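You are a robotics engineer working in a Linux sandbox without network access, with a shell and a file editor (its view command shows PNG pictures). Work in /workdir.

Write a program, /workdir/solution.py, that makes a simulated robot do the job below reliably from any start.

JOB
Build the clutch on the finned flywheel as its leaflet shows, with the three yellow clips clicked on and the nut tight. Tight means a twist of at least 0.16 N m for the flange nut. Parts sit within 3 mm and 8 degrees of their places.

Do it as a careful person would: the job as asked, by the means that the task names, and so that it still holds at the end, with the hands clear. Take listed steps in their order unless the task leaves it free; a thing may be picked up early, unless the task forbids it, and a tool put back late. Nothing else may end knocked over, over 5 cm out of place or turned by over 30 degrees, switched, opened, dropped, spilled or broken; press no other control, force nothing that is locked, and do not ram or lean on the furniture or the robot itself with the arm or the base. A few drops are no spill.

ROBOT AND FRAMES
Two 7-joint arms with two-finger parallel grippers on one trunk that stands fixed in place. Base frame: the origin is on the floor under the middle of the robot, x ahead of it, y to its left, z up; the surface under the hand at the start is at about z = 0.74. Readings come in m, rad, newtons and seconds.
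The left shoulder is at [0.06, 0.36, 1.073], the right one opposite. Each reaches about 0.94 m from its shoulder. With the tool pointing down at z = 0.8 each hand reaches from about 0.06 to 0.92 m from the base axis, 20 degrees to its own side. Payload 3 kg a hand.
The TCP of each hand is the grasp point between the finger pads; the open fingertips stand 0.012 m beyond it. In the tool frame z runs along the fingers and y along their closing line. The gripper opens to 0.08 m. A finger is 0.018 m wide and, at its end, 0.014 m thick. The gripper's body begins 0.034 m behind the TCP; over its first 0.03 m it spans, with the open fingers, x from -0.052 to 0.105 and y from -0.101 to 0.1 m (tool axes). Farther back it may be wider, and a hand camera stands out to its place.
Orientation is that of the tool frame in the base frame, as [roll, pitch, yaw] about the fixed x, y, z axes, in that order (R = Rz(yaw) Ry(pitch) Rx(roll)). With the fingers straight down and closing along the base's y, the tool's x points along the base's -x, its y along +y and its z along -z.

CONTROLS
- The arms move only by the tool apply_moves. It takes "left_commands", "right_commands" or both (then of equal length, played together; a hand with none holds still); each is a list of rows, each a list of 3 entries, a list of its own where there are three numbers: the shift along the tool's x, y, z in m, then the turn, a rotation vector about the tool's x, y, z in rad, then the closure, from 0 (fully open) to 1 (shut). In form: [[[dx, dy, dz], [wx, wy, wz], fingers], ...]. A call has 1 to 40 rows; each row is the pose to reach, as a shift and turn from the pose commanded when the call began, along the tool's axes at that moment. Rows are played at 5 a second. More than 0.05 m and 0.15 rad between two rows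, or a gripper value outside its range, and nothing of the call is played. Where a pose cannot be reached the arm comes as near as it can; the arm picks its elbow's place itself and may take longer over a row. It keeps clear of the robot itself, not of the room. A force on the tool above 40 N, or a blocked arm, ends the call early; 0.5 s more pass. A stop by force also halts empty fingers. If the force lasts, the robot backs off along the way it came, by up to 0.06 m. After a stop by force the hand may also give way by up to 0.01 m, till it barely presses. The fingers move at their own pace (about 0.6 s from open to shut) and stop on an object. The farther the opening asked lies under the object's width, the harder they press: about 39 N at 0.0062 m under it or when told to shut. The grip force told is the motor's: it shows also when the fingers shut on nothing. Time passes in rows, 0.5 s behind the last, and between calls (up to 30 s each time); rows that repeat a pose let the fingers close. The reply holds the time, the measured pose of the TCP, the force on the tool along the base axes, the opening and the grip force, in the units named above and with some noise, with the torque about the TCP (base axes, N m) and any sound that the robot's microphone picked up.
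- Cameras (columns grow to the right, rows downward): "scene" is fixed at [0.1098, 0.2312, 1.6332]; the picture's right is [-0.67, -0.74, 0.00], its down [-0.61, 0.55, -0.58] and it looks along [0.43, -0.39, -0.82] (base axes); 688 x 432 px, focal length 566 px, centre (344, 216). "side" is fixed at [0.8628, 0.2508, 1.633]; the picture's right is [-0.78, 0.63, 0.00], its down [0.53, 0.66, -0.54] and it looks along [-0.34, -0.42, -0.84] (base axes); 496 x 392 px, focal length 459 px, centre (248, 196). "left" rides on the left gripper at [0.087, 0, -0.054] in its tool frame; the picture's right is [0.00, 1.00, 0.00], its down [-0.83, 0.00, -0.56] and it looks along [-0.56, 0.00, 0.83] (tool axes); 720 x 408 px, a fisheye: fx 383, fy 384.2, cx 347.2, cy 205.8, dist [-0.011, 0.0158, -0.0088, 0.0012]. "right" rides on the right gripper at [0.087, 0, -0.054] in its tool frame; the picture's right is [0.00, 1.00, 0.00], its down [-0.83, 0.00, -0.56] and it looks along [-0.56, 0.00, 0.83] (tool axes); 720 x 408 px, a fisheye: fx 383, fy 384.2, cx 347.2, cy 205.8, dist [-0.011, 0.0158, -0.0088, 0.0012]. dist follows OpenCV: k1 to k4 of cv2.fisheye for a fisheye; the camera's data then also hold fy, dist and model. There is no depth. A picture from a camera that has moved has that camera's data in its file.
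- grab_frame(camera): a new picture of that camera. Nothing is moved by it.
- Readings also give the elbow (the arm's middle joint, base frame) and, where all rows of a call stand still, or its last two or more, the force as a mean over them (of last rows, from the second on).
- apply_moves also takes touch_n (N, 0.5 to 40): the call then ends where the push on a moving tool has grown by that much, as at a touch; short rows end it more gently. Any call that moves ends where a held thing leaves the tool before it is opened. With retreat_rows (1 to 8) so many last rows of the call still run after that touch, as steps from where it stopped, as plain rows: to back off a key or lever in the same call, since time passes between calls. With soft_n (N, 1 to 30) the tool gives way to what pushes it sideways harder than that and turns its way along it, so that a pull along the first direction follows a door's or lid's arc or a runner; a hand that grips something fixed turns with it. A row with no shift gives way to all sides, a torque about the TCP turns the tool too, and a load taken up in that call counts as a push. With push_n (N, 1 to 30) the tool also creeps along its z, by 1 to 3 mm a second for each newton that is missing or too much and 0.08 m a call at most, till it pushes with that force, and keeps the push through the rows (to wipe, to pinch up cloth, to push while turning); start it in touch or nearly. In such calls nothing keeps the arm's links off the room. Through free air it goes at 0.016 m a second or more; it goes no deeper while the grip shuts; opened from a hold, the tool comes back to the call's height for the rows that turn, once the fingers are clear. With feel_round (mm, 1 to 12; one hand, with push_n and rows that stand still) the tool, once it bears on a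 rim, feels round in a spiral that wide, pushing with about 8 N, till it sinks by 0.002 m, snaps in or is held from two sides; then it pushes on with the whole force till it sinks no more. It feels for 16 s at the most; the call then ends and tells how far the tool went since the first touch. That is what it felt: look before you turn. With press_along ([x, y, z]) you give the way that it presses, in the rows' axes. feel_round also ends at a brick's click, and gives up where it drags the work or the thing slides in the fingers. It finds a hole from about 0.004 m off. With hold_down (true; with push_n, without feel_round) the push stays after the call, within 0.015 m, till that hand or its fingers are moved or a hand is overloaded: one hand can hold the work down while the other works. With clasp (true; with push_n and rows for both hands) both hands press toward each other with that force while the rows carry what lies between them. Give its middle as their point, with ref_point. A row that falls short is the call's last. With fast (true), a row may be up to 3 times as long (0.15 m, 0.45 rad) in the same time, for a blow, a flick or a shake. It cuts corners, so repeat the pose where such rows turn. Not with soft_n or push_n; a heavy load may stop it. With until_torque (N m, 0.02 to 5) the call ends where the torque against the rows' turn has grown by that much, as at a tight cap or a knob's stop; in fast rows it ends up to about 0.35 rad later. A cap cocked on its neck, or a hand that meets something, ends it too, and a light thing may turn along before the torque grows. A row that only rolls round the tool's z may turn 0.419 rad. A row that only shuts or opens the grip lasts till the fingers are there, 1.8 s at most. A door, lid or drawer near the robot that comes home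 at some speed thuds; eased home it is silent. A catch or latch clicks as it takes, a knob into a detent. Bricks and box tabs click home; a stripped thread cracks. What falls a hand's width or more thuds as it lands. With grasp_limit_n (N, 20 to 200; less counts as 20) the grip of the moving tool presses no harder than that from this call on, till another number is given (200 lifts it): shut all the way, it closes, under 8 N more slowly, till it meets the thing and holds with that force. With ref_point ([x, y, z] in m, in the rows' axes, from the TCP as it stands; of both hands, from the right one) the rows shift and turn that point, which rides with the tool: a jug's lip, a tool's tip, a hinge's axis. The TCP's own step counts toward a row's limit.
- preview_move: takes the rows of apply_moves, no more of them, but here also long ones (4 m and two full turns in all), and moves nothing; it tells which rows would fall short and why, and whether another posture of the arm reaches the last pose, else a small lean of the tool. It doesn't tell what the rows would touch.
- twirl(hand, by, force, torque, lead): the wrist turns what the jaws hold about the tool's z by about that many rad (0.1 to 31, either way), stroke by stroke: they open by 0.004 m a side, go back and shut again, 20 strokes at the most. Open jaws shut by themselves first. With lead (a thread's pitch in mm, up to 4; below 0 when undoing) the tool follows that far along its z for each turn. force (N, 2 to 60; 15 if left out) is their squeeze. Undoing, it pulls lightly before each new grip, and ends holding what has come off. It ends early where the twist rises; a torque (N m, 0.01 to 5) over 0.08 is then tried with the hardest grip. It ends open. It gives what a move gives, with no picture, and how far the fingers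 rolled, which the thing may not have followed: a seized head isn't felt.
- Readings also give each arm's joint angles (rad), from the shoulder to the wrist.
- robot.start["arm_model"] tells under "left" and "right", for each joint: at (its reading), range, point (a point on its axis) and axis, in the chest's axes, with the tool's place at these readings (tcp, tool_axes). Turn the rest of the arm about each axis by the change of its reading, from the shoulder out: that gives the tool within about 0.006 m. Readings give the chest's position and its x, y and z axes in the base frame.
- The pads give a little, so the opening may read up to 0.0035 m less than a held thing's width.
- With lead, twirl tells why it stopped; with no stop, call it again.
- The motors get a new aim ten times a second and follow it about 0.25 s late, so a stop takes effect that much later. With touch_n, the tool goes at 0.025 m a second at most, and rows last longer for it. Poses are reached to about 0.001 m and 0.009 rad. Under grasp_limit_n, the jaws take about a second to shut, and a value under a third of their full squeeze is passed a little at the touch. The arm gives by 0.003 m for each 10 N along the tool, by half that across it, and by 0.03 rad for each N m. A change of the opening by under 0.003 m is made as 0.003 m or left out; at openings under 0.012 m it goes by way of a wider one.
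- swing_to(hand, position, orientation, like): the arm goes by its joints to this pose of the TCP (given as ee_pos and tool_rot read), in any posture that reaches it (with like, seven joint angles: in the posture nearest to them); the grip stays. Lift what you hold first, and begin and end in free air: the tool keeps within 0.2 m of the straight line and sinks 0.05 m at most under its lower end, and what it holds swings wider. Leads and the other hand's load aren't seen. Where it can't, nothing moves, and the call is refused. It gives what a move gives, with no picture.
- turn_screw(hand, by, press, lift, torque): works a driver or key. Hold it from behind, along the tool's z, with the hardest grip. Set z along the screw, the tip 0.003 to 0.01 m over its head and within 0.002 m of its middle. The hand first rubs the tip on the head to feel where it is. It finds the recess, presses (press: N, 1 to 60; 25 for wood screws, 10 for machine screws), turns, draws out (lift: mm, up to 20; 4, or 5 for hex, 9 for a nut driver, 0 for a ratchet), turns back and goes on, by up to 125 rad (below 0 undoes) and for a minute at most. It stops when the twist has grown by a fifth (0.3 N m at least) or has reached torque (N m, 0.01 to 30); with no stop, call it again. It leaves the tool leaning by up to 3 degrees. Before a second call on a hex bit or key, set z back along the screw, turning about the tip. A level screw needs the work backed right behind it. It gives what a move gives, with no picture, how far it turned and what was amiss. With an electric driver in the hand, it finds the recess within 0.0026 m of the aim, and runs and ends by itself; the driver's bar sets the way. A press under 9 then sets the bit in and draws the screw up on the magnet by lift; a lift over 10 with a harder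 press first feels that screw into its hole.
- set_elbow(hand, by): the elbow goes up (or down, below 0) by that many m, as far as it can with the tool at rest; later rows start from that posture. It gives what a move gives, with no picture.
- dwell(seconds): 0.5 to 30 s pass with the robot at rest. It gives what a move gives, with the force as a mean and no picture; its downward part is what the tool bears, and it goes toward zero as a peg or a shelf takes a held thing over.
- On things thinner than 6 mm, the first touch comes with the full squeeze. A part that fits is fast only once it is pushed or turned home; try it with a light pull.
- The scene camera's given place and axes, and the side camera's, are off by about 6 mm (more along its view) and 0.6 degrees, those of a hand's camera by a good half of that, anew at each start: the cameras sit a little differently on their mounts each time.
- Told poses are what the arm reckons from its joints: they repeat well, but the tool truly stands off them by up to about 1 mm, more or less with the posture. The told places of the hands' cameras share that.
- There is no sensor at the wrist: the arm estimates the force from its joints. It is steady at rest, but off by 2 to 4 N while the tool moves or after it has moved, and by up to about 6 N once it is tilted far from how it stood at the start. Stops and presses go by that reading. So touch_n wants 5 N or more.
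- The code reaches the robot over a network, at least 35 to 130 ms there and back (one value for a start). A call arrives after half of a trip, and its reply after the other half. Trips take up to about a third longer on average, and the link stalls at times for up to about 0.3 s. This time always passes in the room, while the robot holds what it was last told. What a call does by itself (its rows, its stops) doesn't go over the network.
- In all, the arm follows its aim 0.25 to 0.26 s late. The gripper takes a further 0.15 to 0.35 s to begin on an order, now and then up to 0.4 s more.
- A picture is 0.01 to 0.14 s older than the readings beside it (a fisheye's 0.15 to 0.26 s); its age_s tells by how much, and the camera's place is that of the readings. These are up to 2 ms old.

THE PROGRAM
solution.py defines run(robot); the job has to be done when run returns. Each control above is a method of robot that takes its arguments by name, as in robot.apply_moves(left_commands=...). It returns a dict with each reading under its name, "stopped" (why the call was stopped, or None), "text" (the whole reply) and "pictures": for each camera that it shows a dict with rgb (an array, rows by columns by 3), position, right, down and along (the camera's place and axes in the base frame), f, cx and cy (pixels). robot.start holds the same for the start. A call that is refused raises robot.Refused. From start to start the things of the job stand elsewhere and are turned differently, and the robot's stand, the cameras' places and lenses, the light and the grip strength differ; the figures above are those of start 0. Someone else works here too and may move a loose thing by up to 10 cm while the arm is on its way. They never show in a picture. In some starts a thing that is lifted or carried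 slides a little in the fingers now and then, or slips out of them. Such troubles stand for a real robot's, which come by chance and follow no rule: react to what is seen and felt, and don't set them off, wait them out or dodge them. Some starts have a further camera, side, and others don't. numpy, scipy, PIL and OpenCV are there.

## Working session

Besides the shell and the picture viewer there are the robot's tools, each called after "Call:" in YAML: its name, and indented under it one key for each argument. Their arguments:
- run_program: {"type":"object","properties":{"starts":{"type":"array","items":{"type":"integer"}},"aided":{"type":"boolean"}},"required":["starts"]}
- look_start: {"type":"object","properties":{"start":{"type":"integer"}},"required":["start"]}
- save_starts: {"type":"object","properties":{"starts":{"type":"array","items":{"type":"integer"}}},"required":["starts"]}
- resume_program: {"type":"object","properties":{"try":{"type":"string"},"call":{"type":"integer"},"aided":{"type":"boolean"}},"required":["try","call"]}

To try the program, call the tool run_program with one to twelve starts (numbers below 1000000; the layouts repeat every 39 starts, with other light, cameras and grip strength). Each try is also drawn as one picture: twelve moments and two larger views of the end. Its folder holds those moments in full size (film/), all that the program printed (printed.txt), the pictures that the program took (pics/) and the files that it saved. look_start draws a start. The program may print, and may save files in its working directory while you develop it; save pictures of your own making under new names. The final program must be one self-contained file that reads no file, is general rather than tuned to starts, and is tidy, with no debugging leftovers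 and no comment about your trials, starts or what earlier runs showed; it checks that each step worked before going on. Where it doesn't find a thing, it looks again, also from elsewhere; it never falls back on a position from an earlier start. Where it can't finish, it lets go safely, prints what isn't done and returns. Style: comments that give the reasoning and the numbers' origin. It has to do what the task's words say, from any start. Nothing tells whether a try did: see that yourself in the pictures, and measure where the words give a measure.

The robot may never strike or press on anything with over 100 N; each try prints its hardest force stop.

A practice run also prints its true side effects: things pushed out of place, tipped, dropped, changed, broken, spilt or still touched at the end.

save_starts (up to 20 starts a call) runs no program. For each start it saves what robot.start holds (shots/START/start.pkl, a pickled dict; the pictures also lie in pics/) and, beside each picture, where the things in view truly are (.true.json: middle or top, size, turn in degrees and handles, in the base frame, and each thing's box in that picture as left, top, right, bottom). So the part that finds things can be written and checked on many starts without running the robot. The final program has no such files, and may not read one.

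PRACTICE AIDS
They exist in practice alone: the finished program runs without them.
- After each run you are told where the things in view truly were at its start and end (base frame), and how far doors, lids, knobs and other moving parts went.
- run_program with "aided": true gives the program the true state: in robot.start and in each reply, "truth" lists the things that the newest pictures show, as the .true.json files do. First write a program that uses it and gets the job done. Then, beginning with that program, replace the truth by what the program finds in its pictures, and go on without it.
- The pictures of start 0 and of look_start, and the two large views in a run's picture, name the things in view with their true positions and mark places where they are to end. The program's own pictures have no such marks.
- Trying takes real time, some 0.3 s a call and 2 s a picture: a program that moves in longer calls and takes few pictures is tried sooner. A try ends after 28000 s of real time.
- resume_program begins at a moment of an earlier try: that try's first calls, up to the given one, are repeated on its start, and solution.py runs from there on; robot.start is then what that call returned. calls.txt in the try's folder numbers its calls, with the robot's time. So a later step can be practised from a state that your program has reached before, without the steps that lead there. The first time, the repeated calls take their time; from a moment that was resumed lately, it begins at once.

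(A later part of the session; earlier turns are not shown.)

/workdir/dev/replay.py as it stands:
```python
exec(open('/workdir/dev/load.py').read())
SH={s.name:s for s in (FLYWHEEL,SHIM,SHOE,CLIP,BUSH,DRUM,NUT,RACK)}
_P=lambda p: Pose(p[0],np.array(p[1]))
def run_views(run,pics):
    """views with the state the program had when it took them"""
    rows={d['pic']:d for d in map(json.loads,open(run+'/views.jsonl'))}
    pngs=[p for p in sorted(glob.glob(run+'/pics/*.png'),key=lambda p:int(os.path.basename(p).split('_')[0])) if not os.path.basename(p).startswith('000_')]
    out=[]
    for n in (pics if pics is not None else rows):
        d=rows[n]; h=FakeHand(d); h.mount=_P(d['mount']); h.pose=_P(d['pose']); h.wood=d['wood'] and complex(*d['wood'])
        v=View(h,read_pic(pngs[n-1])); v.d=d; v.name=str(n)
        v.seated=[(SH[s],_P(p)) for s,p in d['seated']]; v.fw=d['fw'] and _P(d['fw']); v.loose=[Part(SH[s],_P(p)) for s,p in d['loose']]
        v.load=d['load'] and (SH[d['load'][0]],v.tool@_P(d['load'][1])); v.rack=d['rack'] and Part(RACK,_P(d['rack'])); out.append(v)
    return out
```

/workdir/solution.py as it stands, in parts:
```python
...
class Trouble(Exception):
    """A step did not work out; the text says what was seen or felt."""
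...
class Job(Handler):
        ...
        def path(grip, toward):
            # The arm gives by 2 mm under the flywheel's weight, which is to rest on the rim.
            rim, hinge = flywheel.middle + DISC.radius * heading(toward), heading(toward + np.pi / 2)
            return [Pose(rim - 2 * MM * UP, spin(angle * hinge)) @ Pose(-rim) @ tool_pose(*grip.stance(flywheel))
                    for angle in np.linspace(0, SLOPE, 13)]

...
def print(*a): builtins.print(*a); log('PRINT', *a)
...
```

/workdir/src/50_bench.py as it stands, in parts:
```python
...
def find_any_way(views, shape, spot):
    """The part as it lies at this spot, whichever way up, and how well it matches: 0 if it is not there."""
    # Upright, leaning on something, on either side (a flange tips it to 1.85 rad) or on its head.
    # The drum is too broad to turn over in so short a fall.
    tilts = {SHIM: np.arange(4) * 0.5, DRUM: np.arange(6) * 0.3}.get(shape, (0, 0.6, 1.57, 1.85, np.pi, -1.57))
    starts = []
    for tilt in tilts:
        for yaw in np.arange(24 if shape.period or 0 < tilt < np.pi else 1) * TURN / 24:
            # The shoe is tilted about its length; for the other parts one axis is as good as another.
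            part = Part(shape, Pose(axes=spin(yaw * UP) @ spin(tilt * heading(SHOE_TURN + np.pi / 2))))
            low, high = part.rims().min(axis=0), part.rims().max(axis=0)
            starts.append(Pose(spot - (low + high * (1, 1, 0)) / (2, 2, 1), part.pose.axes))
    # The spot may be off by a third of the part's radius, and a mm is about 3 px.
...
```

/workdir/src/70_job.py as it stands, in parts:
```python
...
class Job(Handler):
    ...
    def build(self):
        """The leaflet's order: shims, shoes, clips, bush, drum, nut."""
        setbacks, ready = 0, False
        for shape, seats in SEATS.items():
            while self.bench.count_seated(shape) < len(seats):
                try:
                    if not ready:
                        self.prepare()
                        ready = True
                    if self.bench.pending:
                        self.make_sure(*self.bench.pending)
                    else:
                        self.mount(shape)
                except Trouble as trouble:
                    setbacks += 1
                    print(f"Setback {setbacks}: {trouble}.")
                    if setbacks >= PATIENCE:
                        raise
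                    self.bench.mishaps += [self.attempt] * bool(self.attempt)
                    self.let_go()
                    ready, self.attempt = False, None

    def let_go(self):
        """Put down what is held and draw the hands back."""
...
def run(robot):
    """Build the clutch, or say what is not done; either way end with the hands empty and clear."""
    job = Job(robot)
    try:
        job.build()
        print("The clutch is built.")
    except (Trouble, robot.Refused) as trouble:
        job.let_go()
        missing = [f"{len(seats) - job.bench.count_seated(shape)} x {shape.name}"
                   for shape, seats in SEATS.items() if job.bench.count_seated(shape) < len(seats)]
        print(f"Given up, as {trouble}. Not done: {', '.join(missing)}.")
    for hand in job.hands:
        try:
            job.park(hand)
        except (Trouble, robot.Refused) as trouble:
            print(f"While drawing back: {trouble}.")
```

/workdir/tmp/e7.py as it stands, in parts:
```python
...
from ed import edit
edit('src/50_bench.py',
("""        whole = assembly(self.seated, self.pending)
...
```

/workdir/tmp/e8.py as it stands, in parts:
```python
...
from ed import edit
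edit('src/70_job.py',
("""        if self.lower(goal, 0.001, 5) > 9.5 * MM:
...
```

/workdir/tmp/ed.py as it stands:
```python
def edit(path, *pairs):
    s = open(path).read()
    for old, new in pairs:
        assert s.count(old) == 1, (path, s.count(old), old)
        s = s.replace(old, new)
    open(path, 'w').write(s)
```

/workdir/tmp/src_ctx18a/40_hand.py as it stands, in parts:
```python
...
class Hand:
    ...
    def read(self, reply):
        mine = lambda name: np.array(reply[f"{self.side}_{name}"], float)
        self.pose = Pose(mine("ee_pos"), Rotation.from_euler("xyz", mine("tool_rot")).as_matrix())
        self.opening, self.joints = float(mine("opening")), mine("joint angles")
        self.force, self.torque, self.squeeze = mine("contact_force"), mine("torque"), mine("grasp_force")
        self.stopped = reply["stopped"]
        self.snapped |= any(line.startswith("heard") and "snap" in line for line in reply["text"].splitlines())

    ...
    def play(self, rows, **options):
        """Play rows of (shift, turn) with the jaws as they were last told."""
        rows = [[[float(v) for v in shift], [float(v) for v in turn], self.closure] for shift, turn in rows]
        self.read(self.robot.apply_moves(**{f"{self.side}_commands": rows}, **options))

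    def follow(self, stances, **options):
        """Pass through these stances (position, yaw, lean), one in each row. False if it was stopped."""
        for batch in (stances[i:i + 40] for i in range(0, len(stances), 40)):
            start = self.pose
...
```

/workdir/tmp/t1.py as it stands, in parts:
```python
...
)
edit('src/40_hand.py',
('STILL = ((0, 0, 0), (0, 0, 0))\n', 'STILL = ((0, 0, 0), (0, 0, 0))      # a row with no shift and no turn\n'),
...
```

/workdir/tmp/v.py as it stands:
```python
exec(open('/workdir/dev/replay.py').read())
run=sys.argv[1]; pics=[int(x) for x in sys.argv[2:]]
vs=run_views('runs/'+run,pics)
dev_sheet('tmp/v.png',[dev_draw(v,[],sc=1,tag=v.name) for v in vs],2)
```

Call:
run_program:
  starts: [250,251,252,253,254,255,256,257]

```text
start 250: the program ran to its end; ended at 1169 s after 887 calls; force stops 0; side effects: none; picture: runs/079_start250/film.png
truly, at the start (base frame, m): finned flywheel middle [0.624, -0.105, 0.776], turned 78.0 degrees; copper shim middle [0.695, 0.086, 0.756], turned -90.0 degrees; clutch shoe middle [0.602, 0.03, 0.746], turned 125.0 degrees; copper shim middle [0.697, 0.054, 0.747], turned -90.0 degrees; clutch shoe middle [0.628, 0.128, 0.746], turned 78.0 degrees; copper shim middle [0.696, 0.009, 0.747], turned -82.0 degrees; clutch shoe middle [0.634, -0.209, 0.746], turned 95.0 degrees; bronze bush middle [0.735, -0.262, 0.756], turned -123.0 degrees; clutch drum middle [0.873, -0.415, 0.76], turned 120.0 degrees; pivot clip middle [0.686, -0.301, 0.744], turned 28.0 degrees; pivot clip middle [0.841, -0.094, 0.744], turned -50.0 degrees; pivot clip middle [0.769, -0.175, 0.744], turned -69.0 degrees; flange nut middle [0.663, -0.365, 0.747], turned 90.0 degrees; valve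 cap middle [0.695, 0.281, 0.751], turned -90.0 degrees
truly, at the end (base frame, m): finned flywheel middle [0.627, -0.107, 0.776], turned 66.0 degrees; copper shim middle [0.647, -0.092, 0.761], turned 18.0 degrees; clutch shoe middle [0.633, -0.085, 0.768], turned 35.0 degrees; copper shim middle [0.603, -0.097, 0.761], turned 158.0 degrees; clutch shoe middle [0.642, -0.123, 0.768], turned -82.0 degrees; copper shim middle [0.629, -0.132, 0.761], turned -61.0 degrees; clutch shoe middle [0.605, -0.112, 0.768], turned 158.0 degrees; bronze bush middle [0.627, -0.107, 0.786], turned -124.0 degrees; clutch drum middle [0.627, -0.107, 0.782], turned 66.0 degrees; pivot clip middle [0.63, -0.132, 0.778], turned 33.0 degrees; pivot clip middle [0.647, -0.092, 0.778], turned 125.0 degrees; pivot clip middle [0.603, -0.097, 0.778], turned -129.0 degrees; flange nut middle [0.627, -0.107, 0.809], turned 73.0 degrees; valve cap middle [0.695, 0.353, 0.751], turned -90.0 degrees; valve cap middle [0.695, 0.425, 0.751], turned -90.0 degrees; valve cap middle [0.695, 0.281, 0.751], turned -90.0 degrees
INJECT shoe flywheel [ 566. -136.]
Setback 1: the shoe has left the fingers.
INJECT shoe shoe [597. 147.]
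Setback 2: the shoe has left the fingers.
INJECT drum near 3.7 [ 624. -110.]
Setback 3: the drum has left the fingers.
The clutch is built.

start 251: the program ran to its end; ended at 1595 s after 1179 calls; force stops 0; side effects: none; picture: runs/079_start251/film.png
truly, at the start (base frame, m): finned flywheel middle [0.58, -0.146, 0.776], turned 5.0 degrees; copper shim middle [0.645, 0.086, 0.756], turned -90.0 degrees; clutch shoe middle [0.589, -0.034, 0.746], turned 123.0 degrees; copper shim middle [0.645, 0.04, 0.756], turned -90.0 degrees; clutch shoe middle [0.515, 0.017, 0.746], turned 61.0 degrees; copper shim middle [0.645, -0.006, 0.756], turned -90.0 degrees; clutch shoe middle [0.733, -0.187, 0.746], turned -138.0 degrees; bronze bush middle [0.751, 0.097, 0.756], turned -15.0 degrees; clutch drum middle [0.761, -0.396, 0.76], turned 13.0 degrees; pivot clip middle [0.691, -0.009, 0.744], turned -150.0 degrees; pivot clip middle [0.564, -0.37, 0.744], turned 22.0 degrees; pivot clip middle [0.598, -0.306, 0.744], turned -141.0 degrees; flange nut middle [0.643, -0.332, 0.747], turned 59.0 degrees; valve cap middle [0.645, 0.281, 0.751], turned -90.0 degrees; inlet strainer middle [0.73, 0.32, 0.766], turned -90.0 degrees; valve cap middle [0.645, 0.353, 0.751], turned -90.0 degrees
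truly, at the end (base frame, m): finned flywheel middle [0.584, -0.126, 0.776], turned -24.0 degrees; clutch shoe middle [0.606, -0.133, 0.768], turned -53.0 degrees; clutch shoe middle [0.578, -0.104, 0.768], turned 67.0 degrees; copper shim middle [0.559, -0.129, 0.761], turned -84.0 degrees; clutch shoe middle [0.568, -0.142, 0.768], turned -173.0 degrees; bronze bush middle [0.584, -0.126, 0.786], turned -16.0 degrees; clutch drum middle [0.585, -0.126, 0.782], turned -19.0 degrees; pivot clip middle [0.559, -0.129, 0.778], turned -156.0 degrees; pivot clip middle [0.594, -0.103, 0.778], turned 5.0 degrees; pivot clip middle [0.599, -0.147, 0.778], turned -163.0 degrees; flange nut middle [0.584, -0.126, 0.809], turned 64.0 degrees; valve cap middle [0.645, 0.353, 0.751], turned -90.0 degrees; valve cap middle [0.645, 0.425, 0.751], turned -90.0 degrees; valve cap middle [0.645, 0.281, 0.751], turned -90.0 degrees
INJECT shim near 5.9 [ 602. -161.]
Setback 1: the shim has left the fingers.
Setback 2: the shim has left the fingers.
Setback 3: the shoe has left the fingers.
INJECT shoe near 1.2 [ 573. -174.]
Setback 4: the shoe has left the fingers.
INJECT shoe near 1.7 [ 574. -171.]
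Setback 5: the shoe has left the fingers.
Setback 6: the bush has left the fingers.
The clutch is built.

start 252: the program ran to its end; ended at 1429 s after 1059 calls; force stops 0; side effects: none; picture: runs/079_start252/film.png
truly, at the start (base frame, m): finned flywheel middle [0.564, -0.081, 0.776], turned 23.0 degrees; copper shim middle [0.695, 0.086, 0.756], turned -90.0 degrees; clutch shoe middle [0.866, -0.159, 0.746], turned -159.0 degrees; copper shim middle [0.691, 0.029, 0.751], turned -96.0 degrees; clutch shoe middle [0.589, 0.115, 0.746], turned -10.0 degrees; copper shim middle [0.695, -0.006, 0.756], turned -90.0 degrees; clutch shoe middle [0.861, 0.09, 0.746], turned -175.0 degrees; bronze bush middle [0.746, -0.313, 0.756], turned 180.0 degrees; clutch drum middle [0.581, -0.298, 0.76], turned -108.0 degrees; pivot clip middle [0.668, -0.159, 0.744], turned -108.0 degrees; pivot clip middle [0.738, -0.106, 0.744], turned 30.0 degrees; pivot clip middle [0.657, -0.393, 0.744], turned 5.0 degrees; flange nut middle [0.722, -0.414, 0.747], turned -140.0 degrees; valve cap middle [0.695, 0.281, 0.751], turned -90.0 degrees; valve cap middle [0.695, 0.353, 0.751], turned -90.0 degrees; inlet strainer middle [0.78, 0.32, 0.766], turned -90.0 degrees
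truly, at the end (base frame, m): finned flywheel middle [0.572, -0.083, 0.776], turned -2.0 degrees; clutch shoe middle [0.563, -0.104, 0.768], turned -151.0 degrees; clutch shoe middle [0.595, -0.081, 0.768], turned -31.0 degrees; clutch shoe middle [0.559, -0.065, 0.768], turned 89.0 degrees; bronze bush middle [0.572, -0.083, 0.786], turned 147.0 degrees; clutch drum middle [0.573, -0.083, 0.782], turned -123.0 degrees; pivot clip middle [0.594, -0.097, 0.778], turned -133.0 degrees; flange nut middle [0.572, -0.083, 0.809], turned -175.0 degrees; valve cap middle [0.695, 0.353, 0.751], turned -90.0 degrees; valve cap middle [0.695, 0.425, 0.751], turned -90.0 degrees; valve cap middle [0.695, 0.281, 0.751], turned -90.0 degrees
INJECT shoe nut [ 729. -395.]
Setback 1: the shoe has left the fingers.
INJECT clip bush [ 736. -326.]
Setback 2: the clip has left the fingers.
INJECT drum flywheel [566. -91.]
Setback 3: the drum has left the fingers.
The clutch is built.

start 253: the program ran to its end; ended at 3363 s after 2261 calls; force stops 0; side effects: none; picture: runs/079_start253/film.png
truly, at the start (base frame, m): finned flywheel middle [0.751, 0.176, 0.776], turned -104.0 degrees; copper shim middle [0.595, 0.086, 0.756], turned -90.0 degrees; clutch shoe middle [0.598, -0.095, 0.746], turned -165.0 degrees; copper shim middle [0.595, 0.04, 0.756], turned -90.0 degrees; clutch shoe middle [0.753, -0.096, 0.746], turned -173.0 degrees; copper shim middle [0.599, 0.008, 0.747], turned -88.0 degrees; clutch shoe middle [0.453, 0.094, 0.746], turned -174.0 degrees; bronze bush middle [0.487, -0.1, 0.756], turned 112.0 degrees; clutch drum middle [0.686, -0.407, 0.76], turned 112.0 degrees; pivot clip middle [0.735, -0.208, 0.744], turned 54.0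 degrees; pivot clip middle [0.52, -0.007, 0.744], turned -77.0 degrees; pivot clip middle [0.608, -0.27, 0.744], turned 115.0 degrees; flange nut middle [0.68, -0.095, 0.747], turned 14.0 degrees; valve cap middle [0.595, 0.281, 0.751], turned -90.0 degrees; valve cap middle [0.595, 0.353, 0.751], turned -90.0 degrees; inlet strainer middle [0.68, 0.32, 0.766], turned -90.0 degrees
truly, at the end (base frame, m): finned flywheel middle [0.716, 0.148, 0.776], turned -124.0 degrees; clutch shoe middle [0.703, 0.166, 0.768], turned 87.0 degrees; clutch shoe middle [0.738, 0.149, 0.768], turned -33.0 degrees; copper shim middle [0.718, 0.173, 0.761], turned -92.0 degrees; clutch shoe middle [0.705, 0.127, 0.768], turned -156.0 degrees; bronze bush middle [0.716, 0.148, 0.786], turned 113.0 degrees; clutch drum middle [0.589, 0.172, 0.76], turned -18.0 degrees; pivot clip middle [0.718, 0.173, 0.778], turned 48.0 degrees; pivot clip middle [0.693, 0.137, 0.778], turned -83.0 degrees; pivot clip middle [0.737, 0.133, 0.778], turned -109.0 degrees; flange nut middle [0.68, -0.095, 0.747], turned 14.0 degrees; valve cap middle [0.595, 0.353, 0.751], turned -90.0 degrees; valve cap middle [0.595, 0.425, 0.751], turned -90.0 degrees; valve cap middle [0.595, 0.281, 0.751], turned -90.0 degrees; inlet strainer middle [0.68, 0.32, 0.766], turned -90.0 degrees; sealing ring middle [0.68, 0.415, 0.757], turned -90.0 degrees
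INJECT shoe flywheel [686. 194.]
Setback 1: the shoe has left the fingers.
Setback 2: the shoe has left the fingers.
Setback 3: the shoe is not where it was.
Setback 4: the shoe has left the fingers.
Setback 5: the shoe has left the fingers.
Setback 6: the shoe has left the fingers.
INJECT clip rack [591.  40.]
Setback 7: the clip has left the fingers.
INJECT drum flywheel [676. 160.]
Setback 8: the drum has left the fingers.
Setback 9: a drum was not to be seen on the table.
Setback 10: a drum was not to be seen on the table.
Setback 11: a drum was not to be seen on the table.
Setback 12: a drum was not to be seen on the table.
Given up, as a drum was not to be seen on the table. Not done: 1 x drum, 1 x nut.

start 254: the program ran to its end; ended at 2195 s after 1527 calls; force stops 0; side effects: none; picture: runs/079_start254/film.png
truly, at the start (base frame, m): finned flywheel middle [0.734, 0.008, 0.776], turned -64.0 degrees; copper shim middle [0.595, 0.086, 0.756], turned -90.0 degrees; clutch shoe middle [0.625, -0.099, 0.746], turned 6.0 degrees; copper shim middle [0.595, 0.04, 0.756], turned -90.0 degrees; clutch shoe middle [0.718, -0.145, 0.746], turned 172.0 degrees; copper shim middle [0.595, -0.006, 0.756], turned -90.0 degrees; clutch shoe middle [0.518, 0.15, 0.746], turned 51.0 degrees; bronze bush middle [0.581, -0.285, 0.756], turned -11.0 degrees; clutch drum middle [0.727, -0.343, 0.76], turned -32.0 degrees; pivot clip middle [0.63, -0.348, 0.744], turned 12.0 degrees; pivot clip middle [0.754, -0.245, 0.744], turned -118.0 degrees; pivot clip middle [0.54, -0.138, 0.744], turned 114.0 degrees; flange nut middle [0.618, -0.216, 0.747], turned -62.0 degrees; valve cap middle [0.595, 0.281, 0.751], turned -90.0 degrees; valve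 cap middle [0.595, 0.353, 0.751], turned -90.0 degrees; inlet strainer middle [0.68, 0.32, 0.766], turned -90.0 degrees
truly, at the end (base frame, m): finned flywheel middle [0.711, 0.0, 0.776], turned -75.0 degrees; copper shim middle [0.735, 0.007, 0.761], turned -75.0 degrees; clutch shoe middle [0.688, 0.003, 0.768], turned 134.0 degrees; clutch shoe middle [0.72, -0.021, 0.768], turned -104.0 degrees; clutch shoe middle [0.724, 0.018, 0.768], turned 14.0 degrees; bronze bush middle [0.711, 0.0, 0.786], turned -38.0 degrees; clutch drum middle [0.711, 0.0, 0.782], turned -14.0 degrees; pivot clip middle [0.704, -0.025, 0.778], turned 81.0 degrees; pivot clip middle [0.693, 0.018, 0.778], turned 99.0 degrees; flange nut middle [0.711, 0.0, 0.809], turned -73.0 degrees; valve cap middle [0.595, 0.353, 0.751], turned -90.0 degrees; valve cap middle [0.595, 0.425, 0.751], turned -90.0 degrees; valve cap middle [0.595, 0.281, 0.751], turned -90.0 degrees; inlet strainer middle [0.68, 0.32, 0.766], turned -90.0 degrees; sealing ring middle [0.68, 0.415, 0.757], turned -90.0 degrees
INJECT shoe flywheel [721.  58.]
Setback 1: the shoe has left the fingers.
Setback 2: the shoe has left the fingers.
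Putting it back, as the shoe has slid in the fingers.
Setback 3: the shoe has left the fingers.
Setback 4: the shoe has left the fingers.
Setback 5: the shoe is not where it was.
INJECT bush rack [592.  59.]
Setback 6: the bush has left the fingers.
INJECT drum flywheel [674.  12.]
Setback 7: the drum has left the fingers.
The clutch is built.

start 255: the program ran to its end; ended at 1532 s after 1124 calls; force stops 0; side effects: none; picture: runs/079_start255/film.png
truly, at the start (base frame, m): finned flywheel middle [0.73, -0.159, 0.776], turned -83.0 degrees; copper shim middle [0.645, 0.086, 0.756], turned -90.0 degrees; clutch shoe middle [0.653, 0.178, 0.746], turned -92.0 degrees; copper shim middle [0.645, 0.04, 0.756], turned -90.0 degrees; clutch shoe middle [0.558, -0.156, 0.746], turned -140.0 degrees; copper shim middle [0.645, -0.006, 0.756], turned -90.0 degrees; clutch shoe middle [0.556, -0.066, 0.746], turned -27.0 degrees; bronze bush middle [0.756, -0.026, 0.756], turned 177.0 degrees; clutch drum middle [0.752, -0.304, 0.76], turned -8.0 degrees; pivot clip middle [0.668, -0.408, 0.744], turned 163.0 degrees; pivot clip middle [0.486, -0.134, 0.744], turned 40.0 degrees; pivot clip middle [0.533, -0.363, 0.744], turned 8.0 degrees; flange nut middle [0.896, -0.375, 0.747], turned 41.0 degrees; valve cap middle [0.645, 0.281, 0.751], turned -90.0 degrees; inlet strainer middle [0.73, 0.32, 0.766], turned -90.0 degrees; valve cap middle [0.645, 0.353, 0.751], turned -90.0 degrees
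truly, at the end (base frame, m): finned flywheel middle [0.732, -0.183, 0.776], turned -149.0 degrees; copper shim middle [0.707, -0.184, 0.761], turned -90.0 degrees; clutch shoe middle [0.729, -0.16, 0.768], turned 60.0 degrees; copper shim middle [0.745, -0.205, 0.761], turned -149.0 degrees; clutch shoe middle [0.715, -0.197, 0.768], turned -178.0 degrees; clutch shoe middle [0.753, -0.191, 0.768], turned -58.0 degrees; bronze bush middle [0.732, -0.183, 0.786], turned 113.0 degrees; clutch drum middle [0.732, -0.183, 0.782], turned -89.0 degrees; flange nut middle [0.732, -0.183, 0.809], turned -178.0 degrees; valve cap middle [0.645, 0.353, 0.751], turned -90.0 degrees; valve cap middle [0.645, 0.425, 0.751], turned -90.0 degrees; valve cap middle [0.645, 0.281, 0.751], turned -90.0 degrees
INJECT drum near 3.1 [ 734. -159.]
Setback 1: the drum has left the fingers.
INJECT nut flywheel [ 700. -150.]
Setback 2: the nut has left the fingers.
Setback 3: a nut was not to be seen on the table.
The clutch is built.

start 256: the program ran to its end; ended at 2003 s after 1363 calls; force stops 0; side effects: none; picture: runs/079_start256/film.png
truly, at the start (base frame, m): finned flywheel middle [0.748, -0.07, 0.776], turned 1.0 degrees; copper shim middle [0.595, 0.086, 0.756], turned -90.0 degrees; clutch shoe middle [0.699, 0.03, 0.746], turned -139.0 degrees; copper shim middle [0.595, 0.039, 0.756], turned -88.0 degrees; clutch shoe middle [0.659, 0.138, 0.746], turned -159.0 degrees; copper shim middle [0.596, -0.006, 0.756], turned -90.0 degrees; clutch shoe middle [0.517, -0.209, 0.746], turned 119.0 degrees; bronze bush middle [0.63, -0.126, 0.756], turned -8.0 degrees; clutch drum middle [0.594, -0.397, 0.76], turned 3.0 degrees; pivot clip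 middle [0.633, -0.083, 0.744], turned 106.0 degrees; pivot clip middle [0.537, -0.14, 0.744], turned -123.0 degrees; pivot clip middle [0.565, -0.265, 0.744], turned -117.0 degrees; flange nut middle [0.658, -0.236, 0.747], turned -123.0 degrees; valve cap middle [0.595, 0.281, 0.751], turned -90.0 degrees; inlet strainer middle [0.68, 0.32, 0.766], turned -90.0 degrees; air chamber middle [0.76, 0.32, 0.777], turned -90.0 degrees
truly, at the end (base frame, m): finned flywheel middle [0.714, -0.157, 0.776], turned -13.0 degrees; copper shim middle [0.719, -0.132, 0.761], turned 167.0 degrees; clutch shoe middle [0.736, -0.159, 0.768], turned -42.0 degrees; copper shim middle [0.733, -0.174, 0.761], turned -130.0 degrees; clutch shoe middle [0.7, -0.175, 0.768], turned -162.0 degrees; copper shim middle [0.689, -0.165, 0.761], turned -74.0 degrees; clutch shoe middle [0.704, -0.136, 0.768], turned 77.0 degrees; bronze bush middle [0.713, -0.157, 0.786], turned -25.0 degrees; clutch drum middle [0.714, -0.157, 0.782], turned -13.0 degrees; pivot clip middle [0.719, -0.132, 0.778], turned 78.0 degrees; pivot clip middle [0.689, -0.164, 0.778], turned -140.0 degrees; pivot clip middle [0.732, -0.174, 0.778], turned -127.0 degrees; flange nut middle [0.714, -0.157, 0.809], turned -11.0 degrees; valve cap middle [0.595, 0.353, 0.751], turned -90.0 degrees; valve cap middle [0.595, 0.425, 0.751], turned -90.0 degrees; valve cap middle [0.595, 0.281, 0.751], turned -90.0 degrees
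Setback 1: the flywheel is not where it was.
INJECT shoe rack [581.  95.]
Setback 2: the shoe has left the fingers.
Setback 3: the shoe has left the fingers.
Setback 4: the shoe has left the fingers.
INJECT bush near 2.5 [ 701. -157.]
Setback 5: the bush has left the fingers.
INJECT nut flywheel [ 672. -211.]
Setback 6: the nut has left the fingers.
The clutch is built.

start 257: the program ran to its end; ended at 1911 s after 1329 calls; force stops 0; side effects: none; picture: runs/079_start257/film.png
truly, at the start (base frame, m): finned flywheel middle [0.551, -0.202, 0.776], turned -174.0 degrees; copper shim middle [0.645, 0.036, 0.756], turned -90.0 degrees; clutch shoe middle [0.845, 0.094, 0.746], turned -155.0 degrees; copper shim middle [0.645, -0.01, 0.756], turned -90.0 degrees; clutch shoe middle [0.532, -0.013, 0.746], turned 28.0 degrees; copper shim middle [0.645, -0.056, 0.756], turned -90.0 degrees; clutch shoe middle [0.537, -0.087, 0.746], turned -62.0 degrees; bronze bush middle [0.714, -0.421, 0.756], turned 167.0 degrees; clutch drum middle [0.687, -0.239, 0.76], turned 150.0 degrees; pivot clip middle [0.727, -0.357, 0.744], turned -153.0 degrees; pivot clip middle [0.709, -0.093, 0.744], turned 100.0 degrees; pivot clip middle [0.708, -0.135, 0.744], turned 106.0 degrees; flange nut middle [0.646, -0.117, 0.747], turned -32.0 degrees; valve cap middle [0.645, 0.231, 0.751], turned -90.0 degrees; valve cap middle [0.645, 0.303, 0.751], turned -90.0 degrees; inlet strainer middle [0.73, 0.27, 0.766], turned -90.0 degrees
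truly, at the end (base frame, m): finned flywheel middle [0.561, -0.201, 0.776], turned 156.0 degrees; copper shim middle [0.551, -0.224, 0.761], turned -43.0 degrees; clutch shoe middle [0.578, -0.185, 0.768], turned 5.0 degrees; copper shim middle [0.586, -0.198, 0.761], turned -106.0 degrees; clutch shoe middle [0.539, -0.194, 0.768], turned 126.0 degrees; copper shim middle [0.546, -0.18, 0.761], turned -145.0 degrees; clutch shoe middle [0.567, -0.222, 0.768], turned -113.0 degrees; bronze bush middle [0.561, -0.201, 0.786], turned 141.0 degrees; clutch drum middle [0.562, -0.201, 0.782], turned 96.0 degrees; pivot clip middle [0.587, -0.198, 0.778], turned -99.0 degrees; pivot clip middle [0.546, -0.18, 0.778], turned 59.0 degrees; pivot clip middle [0.551, -0.224, 0.778], turned 51.0 degrees; flange nut middle [0.561, -0.201, 0.809], turned 110.0 degrees; valve cap middle [0.645, 0.375, 0.751], turned -90.0 degrees; valve cap middle [0.645, 0.303, 0.751], turned -90.0 degrees; valve cap middle [0.645, 0.231, 0.751], turned -90.0 degrees
INJECT shoe flywheel [ 572. -129.]
Setback 1: the shoe has left the fingers.
INJECT shoe flywheel [ 566. -144.]
Setback 2: the shoe has left the fingers.
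Setback 3: the shoe is not where it was.
Setback 4: the shoe is not where it was.
INJECT drum near 2.9 [ 552. -202.]
Setback 5: the drum has left the fingers.
The clutch is built.
```

```bash
cd /workdir; grep -v "route ->\| \. [lr] " runs/079_start253/log.txt | grep -A150 "INJECT drum" | awk '/look ->/{printf "%s ", $6; next} {print ""; printf "%s", substr($0,1,150)}' | head -60
```

```text
1539  2165   PRINT INJECT drum flywheel [676. 160.]
1542  2169  PRINT Setback 8: the drum has left the fingers.
1543  2170  prepare 
1543  2170   survey {}394 395 396 397 398 399 400 401 402 403 404 405 
1582  2212    map_out -> None406 407 408 409 410 411 412 413 414 415 416 417 418 419 420 421 422 423 424 425 426 
1649  2285    map_out -> None
1649  2285   survey -> fw [717.3 151.7   0.1] y118.0 t0.00; nut [680. -96.]
1649  2285   look_at_shims -> [595.   40.4  -0. ] y90.1 t0.00
1649  2285   find_fallen spots [[819.0, -83.0], [599.0, 187.0], [932.0, 97.0], [966.0, 99.0], [989.0, 96.0], [1011.0, 111.0], [1018.0, 154.0], [1009.0
1649  2285    study ['drum'] [717.3 151.7]427 428 429 
1660  2308       any_way drum [717.3 151.7] [708.3 158.3  54.7] y-114.8 t1.50 merit 0.00 m0.25
1660  2308       any_way drum [717.3 151.7] [704.5 164.4  74.8] y-131.7 t1.77 merit 0.00 m0.23
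1660  2308       any_way drum [717.3 151.7] [702.2 152.4  94.9] y-115.6 t1.73 merit 0.00 m0.24
1660  2308       any_way drum [717.3 151.7] [707.5 159.2 106.6] y-113.4 t1.68 merit 0.00 m0.23
1660  2308       any_way drum [717.3 151.7] [706.  150.4 110.3] y-89.1 t1.29 merit 0.00 m0.32
1660  2308    study -> None
1660  2308    study ['drum'] [598.6 187.4]430 431 432 
1670  2352       any_way drum [592.8 170.7] [580.8 170.3  44. ] y-118.7 t1.52 merit 0.00 m0.34
1670  2352       any_way drum [598.6 187.4] [588.9 176.5  32.9] y-125.2 t1.80 merit 0.00 m0.36
1670  2352    study -> None
1670  2352    study ['drum'] [931.9  97.1]
1670  2352    study -> None
1670  2352    study ['drum'] [809.1 390. ]433 434 435 
1684  2392       any_way drum [743.  324.6] [738.7 326.9  54.7] y172.8 t1.54 merit 0.00 m0.24
1684  2392       any_way drum [809.1 390. ] [787.2 385.2  29.3] y-100.7 t1.70 merit 0.00 m0.25
1684  2392    study -> None
1684  2392    study ['drum'] [818.9 -82.9]436 437 438 
1695  2423       any_way drum [820.5 -79.1] [813.6 -45.5  31. ] y-44.9 t0.93 merit 0.00 m0.43
1695  2423       any_way drum [818.9 -82.9] [813.7 -45.5  31. ] y-37.9 t0.93 merit 0.00 m0.43
1695  2423    study -> None
1695  2423    study ['drum'] [966.3  99.4]
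1695  2423    study -> None
1695  2423    study ['drum'] [1008.8  172.6]
1695  2423    study -> None439 
1700  2450    locate -> False drum [717.3 151.7  22.1] y148.0 t0.00 m0.25 
1700  2450   locate_by_drum -> None
1700  2450   locate -> True flywheel [718.7 151.2   0.1] y118.1 t0.00 m0.74 
1700  2450  prepare -> left fw [718.7 151.2   0.1] y118.1 t0.00 m0.74 mount [-2.5 -0.1 -0.9]
1700  2450  make_sure drum440 
1703  2453    measure_flywheel -> [718.3 151.1   0.4] y118.2 t0.00 m0.69
1703  2453   find_on_seat -> drum None m0.17 None441 
1706  2456    measure_flywheel -> [718.8 151.3   0.2] y118.3 t0.00 m0.67
1706  2456   find_on_seat -> drum None m0.24 None
1706  2456  mount ======== drum
1706  2456   make_sure drum442 
1708  2458     measure_flywheel -> [718.7 151.4  -0. ] y118.0 t0.00 m0.55
1708  2458    find_on_seat -> drum None m0.20 None443 
1711  2461     measure_flywheel -> [718.8 151.2   0.1] y117.4 t0.00 m0.54
1711  2461    find_on_seat -> drum None m0.17 None
1711  2461   tip_flywheel 
1711  2461    take flywheel [718.8 151.2   0.1] y117.4 t0.00 left yaw -0.83 lean 0.00 feel 0444 445 
1723  2473       refit flywheel [-0.3  0.2 -0.2] m0.54
1729  2487  PRINT Setback 9: a drum was not to be seen on the table.
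1729  2487  prepare 
1729  2487   survey {}446 447 448 449 450 451 452 453 454 455 456 457 
1768  2529    map_out -> None458 459 460 461 462 463 464 465 466 467 468 469 470 471 472 473 474 475 476 477 478 479 
1838  2608    map_out -> None
1838  2608   survey -> fw [716.1 150.9   0.1] y88.0 t0.00; nut [680. -95.]
1838  2608   look_at_shims -> [595.   40.4  -0. ] y90.1 t0.00
```

```bash
cd /workdir && python3 tmp/v.py 079_start253 395 430 431 432
```

```text
(no output)
```

View /workdir/tmp/v.png

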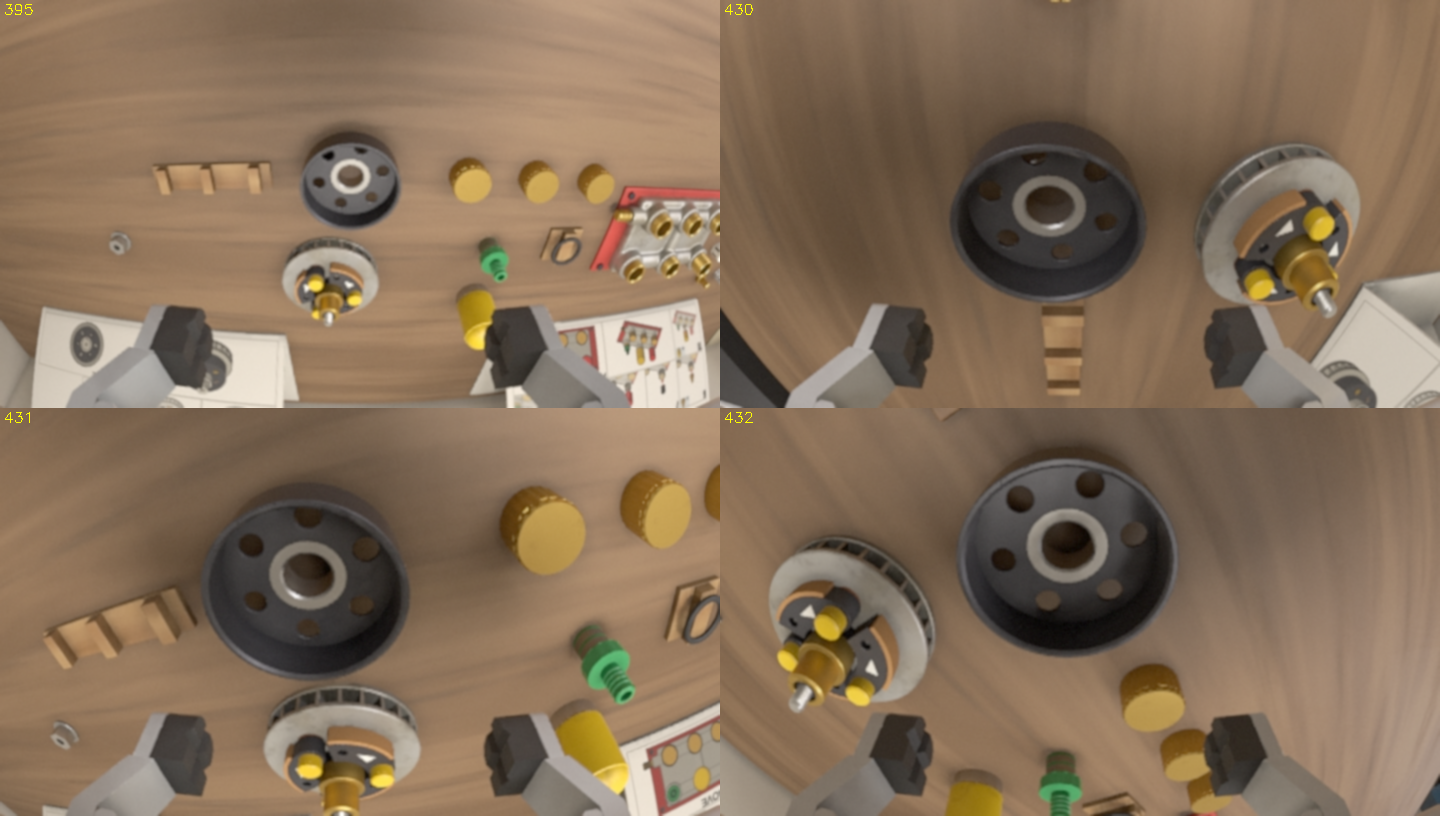

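```bash
cd /workdir && python3 - <<'E'
import sys; sys.path.insert(0,'tmp')
from ed import edit
edit('src/50_bench.py',
("    # The drum is too broad to turn over in so short a fall.\n",
 "    # A drum on its head is not sought: it is wider than the jaws open, and they could not turn it back.\n"))
E
sed -n 1,90p src/20_shapes.py; dev/build.sh; awk 'length>120' solution.py; python3 -m pyflakes solution.py 2>&1 | head; grep -n -i "trial\|start [0-9]\|debug\|earlier run\|open(\|TODO" solution.py; grep -c "leant\|blocked\|passed its limit\|other arm\|out of reach\|no free way" runs/07[79]_*/log.txt | grep -v ":0"
```

```text
# ---------------------------------------------------------------------------
# The parts. Sizes are in mm, measured in calibrated pictures of the kit; a
# part's origin is in the middle of its underside.
# ---------------------------------------------------------------------------

RING = 25.35            # radius on which the flywheel's pins stand
GUIDE = 1.257           # from a pivot pin anticlockwise to its shoe's guide pin
DISC_TOP = 20.0         # this and the following: heights above the flywheel's underside
PIVOT_TOP = 39.6
COLLAR_TOP = 30.0
SHAFT_TOP = 60.0
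STUD_TOP = 72.5
DRUM_SEAT = 22.0
THIRDS = np.arange(3) * TURN / 3

# Colours on a scale where white is 0 and the table 1 (see View.colour), each with the leeway for shade and glare.
WOOD_CHROMA = 0.25 + 0.28j
WOOD = (1.05, 0.33)
SHADED_WOOD = (1.48 + 0.15j, 0.27)
GREY = (0.2, 0.45)
COPPER = (2.05 - 0.15j, 0.73)
BRONZE = (1.8 + 0.8j, 0.7)
YELLOW = (2.4 + 1.4j, 1.2)


def arc(radius, z, start=0.0, end=TURN, at=(0, 0), count=None):
    """Points on a level circle, each with the direction in which the edge runs."""
    count = count or int(np.clip(radius * abs(end - start) / 1.5, 8, 60))
    a = start + (np.arange(count) + 0.5) * (end - start) / count
    c, s, o = np.cos(a), np.sin(a), np.zeros(count)
    return np.c_[(at[0] + radius * c) * MM, (at[1] + radius * s) * MM, o + z * MM, -s, c, o]


def line(a, b, count=5):
    """The same for a straight edge. Its ends are left out, as other edges meet it there."""
    a, b = np.array(a, float), np.array(b, float)
    along = (b - a) / np.linalg.norm(b - a)
    points = a + np.linspace(0.15, 0.85, count)[:, None] * (b - a)
    return np.c_[points * MM, np.tile(along, (count, 1))]


def polygon(corners, z, count=5):
    return np.vstack([line((*a[:2], z), (*b[:2], z), count)
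                      for a, b in zip(corners, np.roll(corners, 1, axis=0))])


def facing(eye, at=(0, 0)):
    """The bearing of the eye (in m) from a point (in mm)."""
    return bearing(eye[:2] / MM - np.asarray(at)[:2])


def near(eye, radius, z, at=(0, 0), half=1.3):
    """The stretch of a circle that is turned toward the eye."""
    a = facing(eye, at)
    return arc(radius, z, a - half, a + half, at)


def far(eye, radius, z, at=(0, 0), half=1.6):
    """The stretch that is turned away. Rims are chamfered, so it is often another circle that shows there."""
    a = facing(eye, at) + np.pi
    return arc(radius, z, a - half, a + half, at)


def flanks(eye, radius, low, high, at=(0, 0), count=5):
    """The two outlines of an upright cylinder."""
    half = np.arccos(min(1.0, radius / max(apart(eye / MM, at), 1e-6)))
    feet = [np.asarray(at)[:2] + radius * heading(facing(eye, at) + s * half)[:2] for s in (1, -1)]
    return np.vstack([line((*foot, low), (*foot, high), count) for foot in feet])


def moved(edges, pose):
    return np.c_[pose(edges[:, :3]), edges[:, 3:] @ pose.axes.T]


class Shape:
    """What a part looks like.

    face     edges of its level top face, which look the same from everywhere
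    sides    function of the eye: edges that shift with the point of view
    solids   upright cylinders (x, y, radius, low, high) that make up its bulk
    skin     points on its top where its colour shows
    colour   that colour and its leeway
    period   turn after which it looks the same; 0 for a round part
    under    further edges, which show when it lies on its side or on its head
    """

    def __init__(self, name, face, sides, solids, skin, colour, period=0.0, under=()):
        self.name, self.face, self.sides, self.period = name, np.vstack(face), sides, period
        self.skin, self.colour, self.under = skin[:, :3], colour, list(under)
python3.13: No module named pyflakes
```

```bash
cd /workdir && python3 - <<'E'
import sys; sys.path.insert(0,'tmp')
from ed import edit
edit('src/40_hand.py',
('''        self.read(self.robot.apply_moves(**{f"{self.side}_commands": rows}, **options))
''','''        try:
            self.read(self.robot.apply_moves(**{f"{self.side}_commands": rows}, **options))
        except self.robot.Refused as refusal:
            raise Trouble(f"a move was refused ({refusal})") from refusal
'''))
edit('src/70_job.py',
('''    except (Trouble, robot.Refused) as trouble:
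        job.let_go()''','''    except Trouble as trouble:
        job.let_go()'''),
('''        except (Trouble, robot.Refused) as trouble:
            print(f"While drawing''','''        except Trouble as trouble:
            print(f"While drawing'''))
E
dev/build.sh; python3 - <<'E'
import ast,re,collections
s=open('/workdir/solution.py').read(); t=ast.parse(s)
names=collections.Counter(re.findall(r'[A-Za-z_][A-Za-z_0-9]*',s))
defs=[n.name for n in ast.walk(t) if isinstance(n,(ast.FunctionDef,ast.ClassDef))]+[x.id for n in t.body if isinstance(n,ast.Assign) for tg in n.targets for x in ast.walk(tg) if isinstance(x,ast.Name)]
print('unused:',[d for d in defs if names[d]<2], len(s.splitlines()))
E
cp -r src tmp/src_ctx18b; md5sum solution.py
```

```text
unused: ['__call__', '__matmul__'] 2504
0e70e57d65342abb1ec414c755d6b11e  solution.py
```

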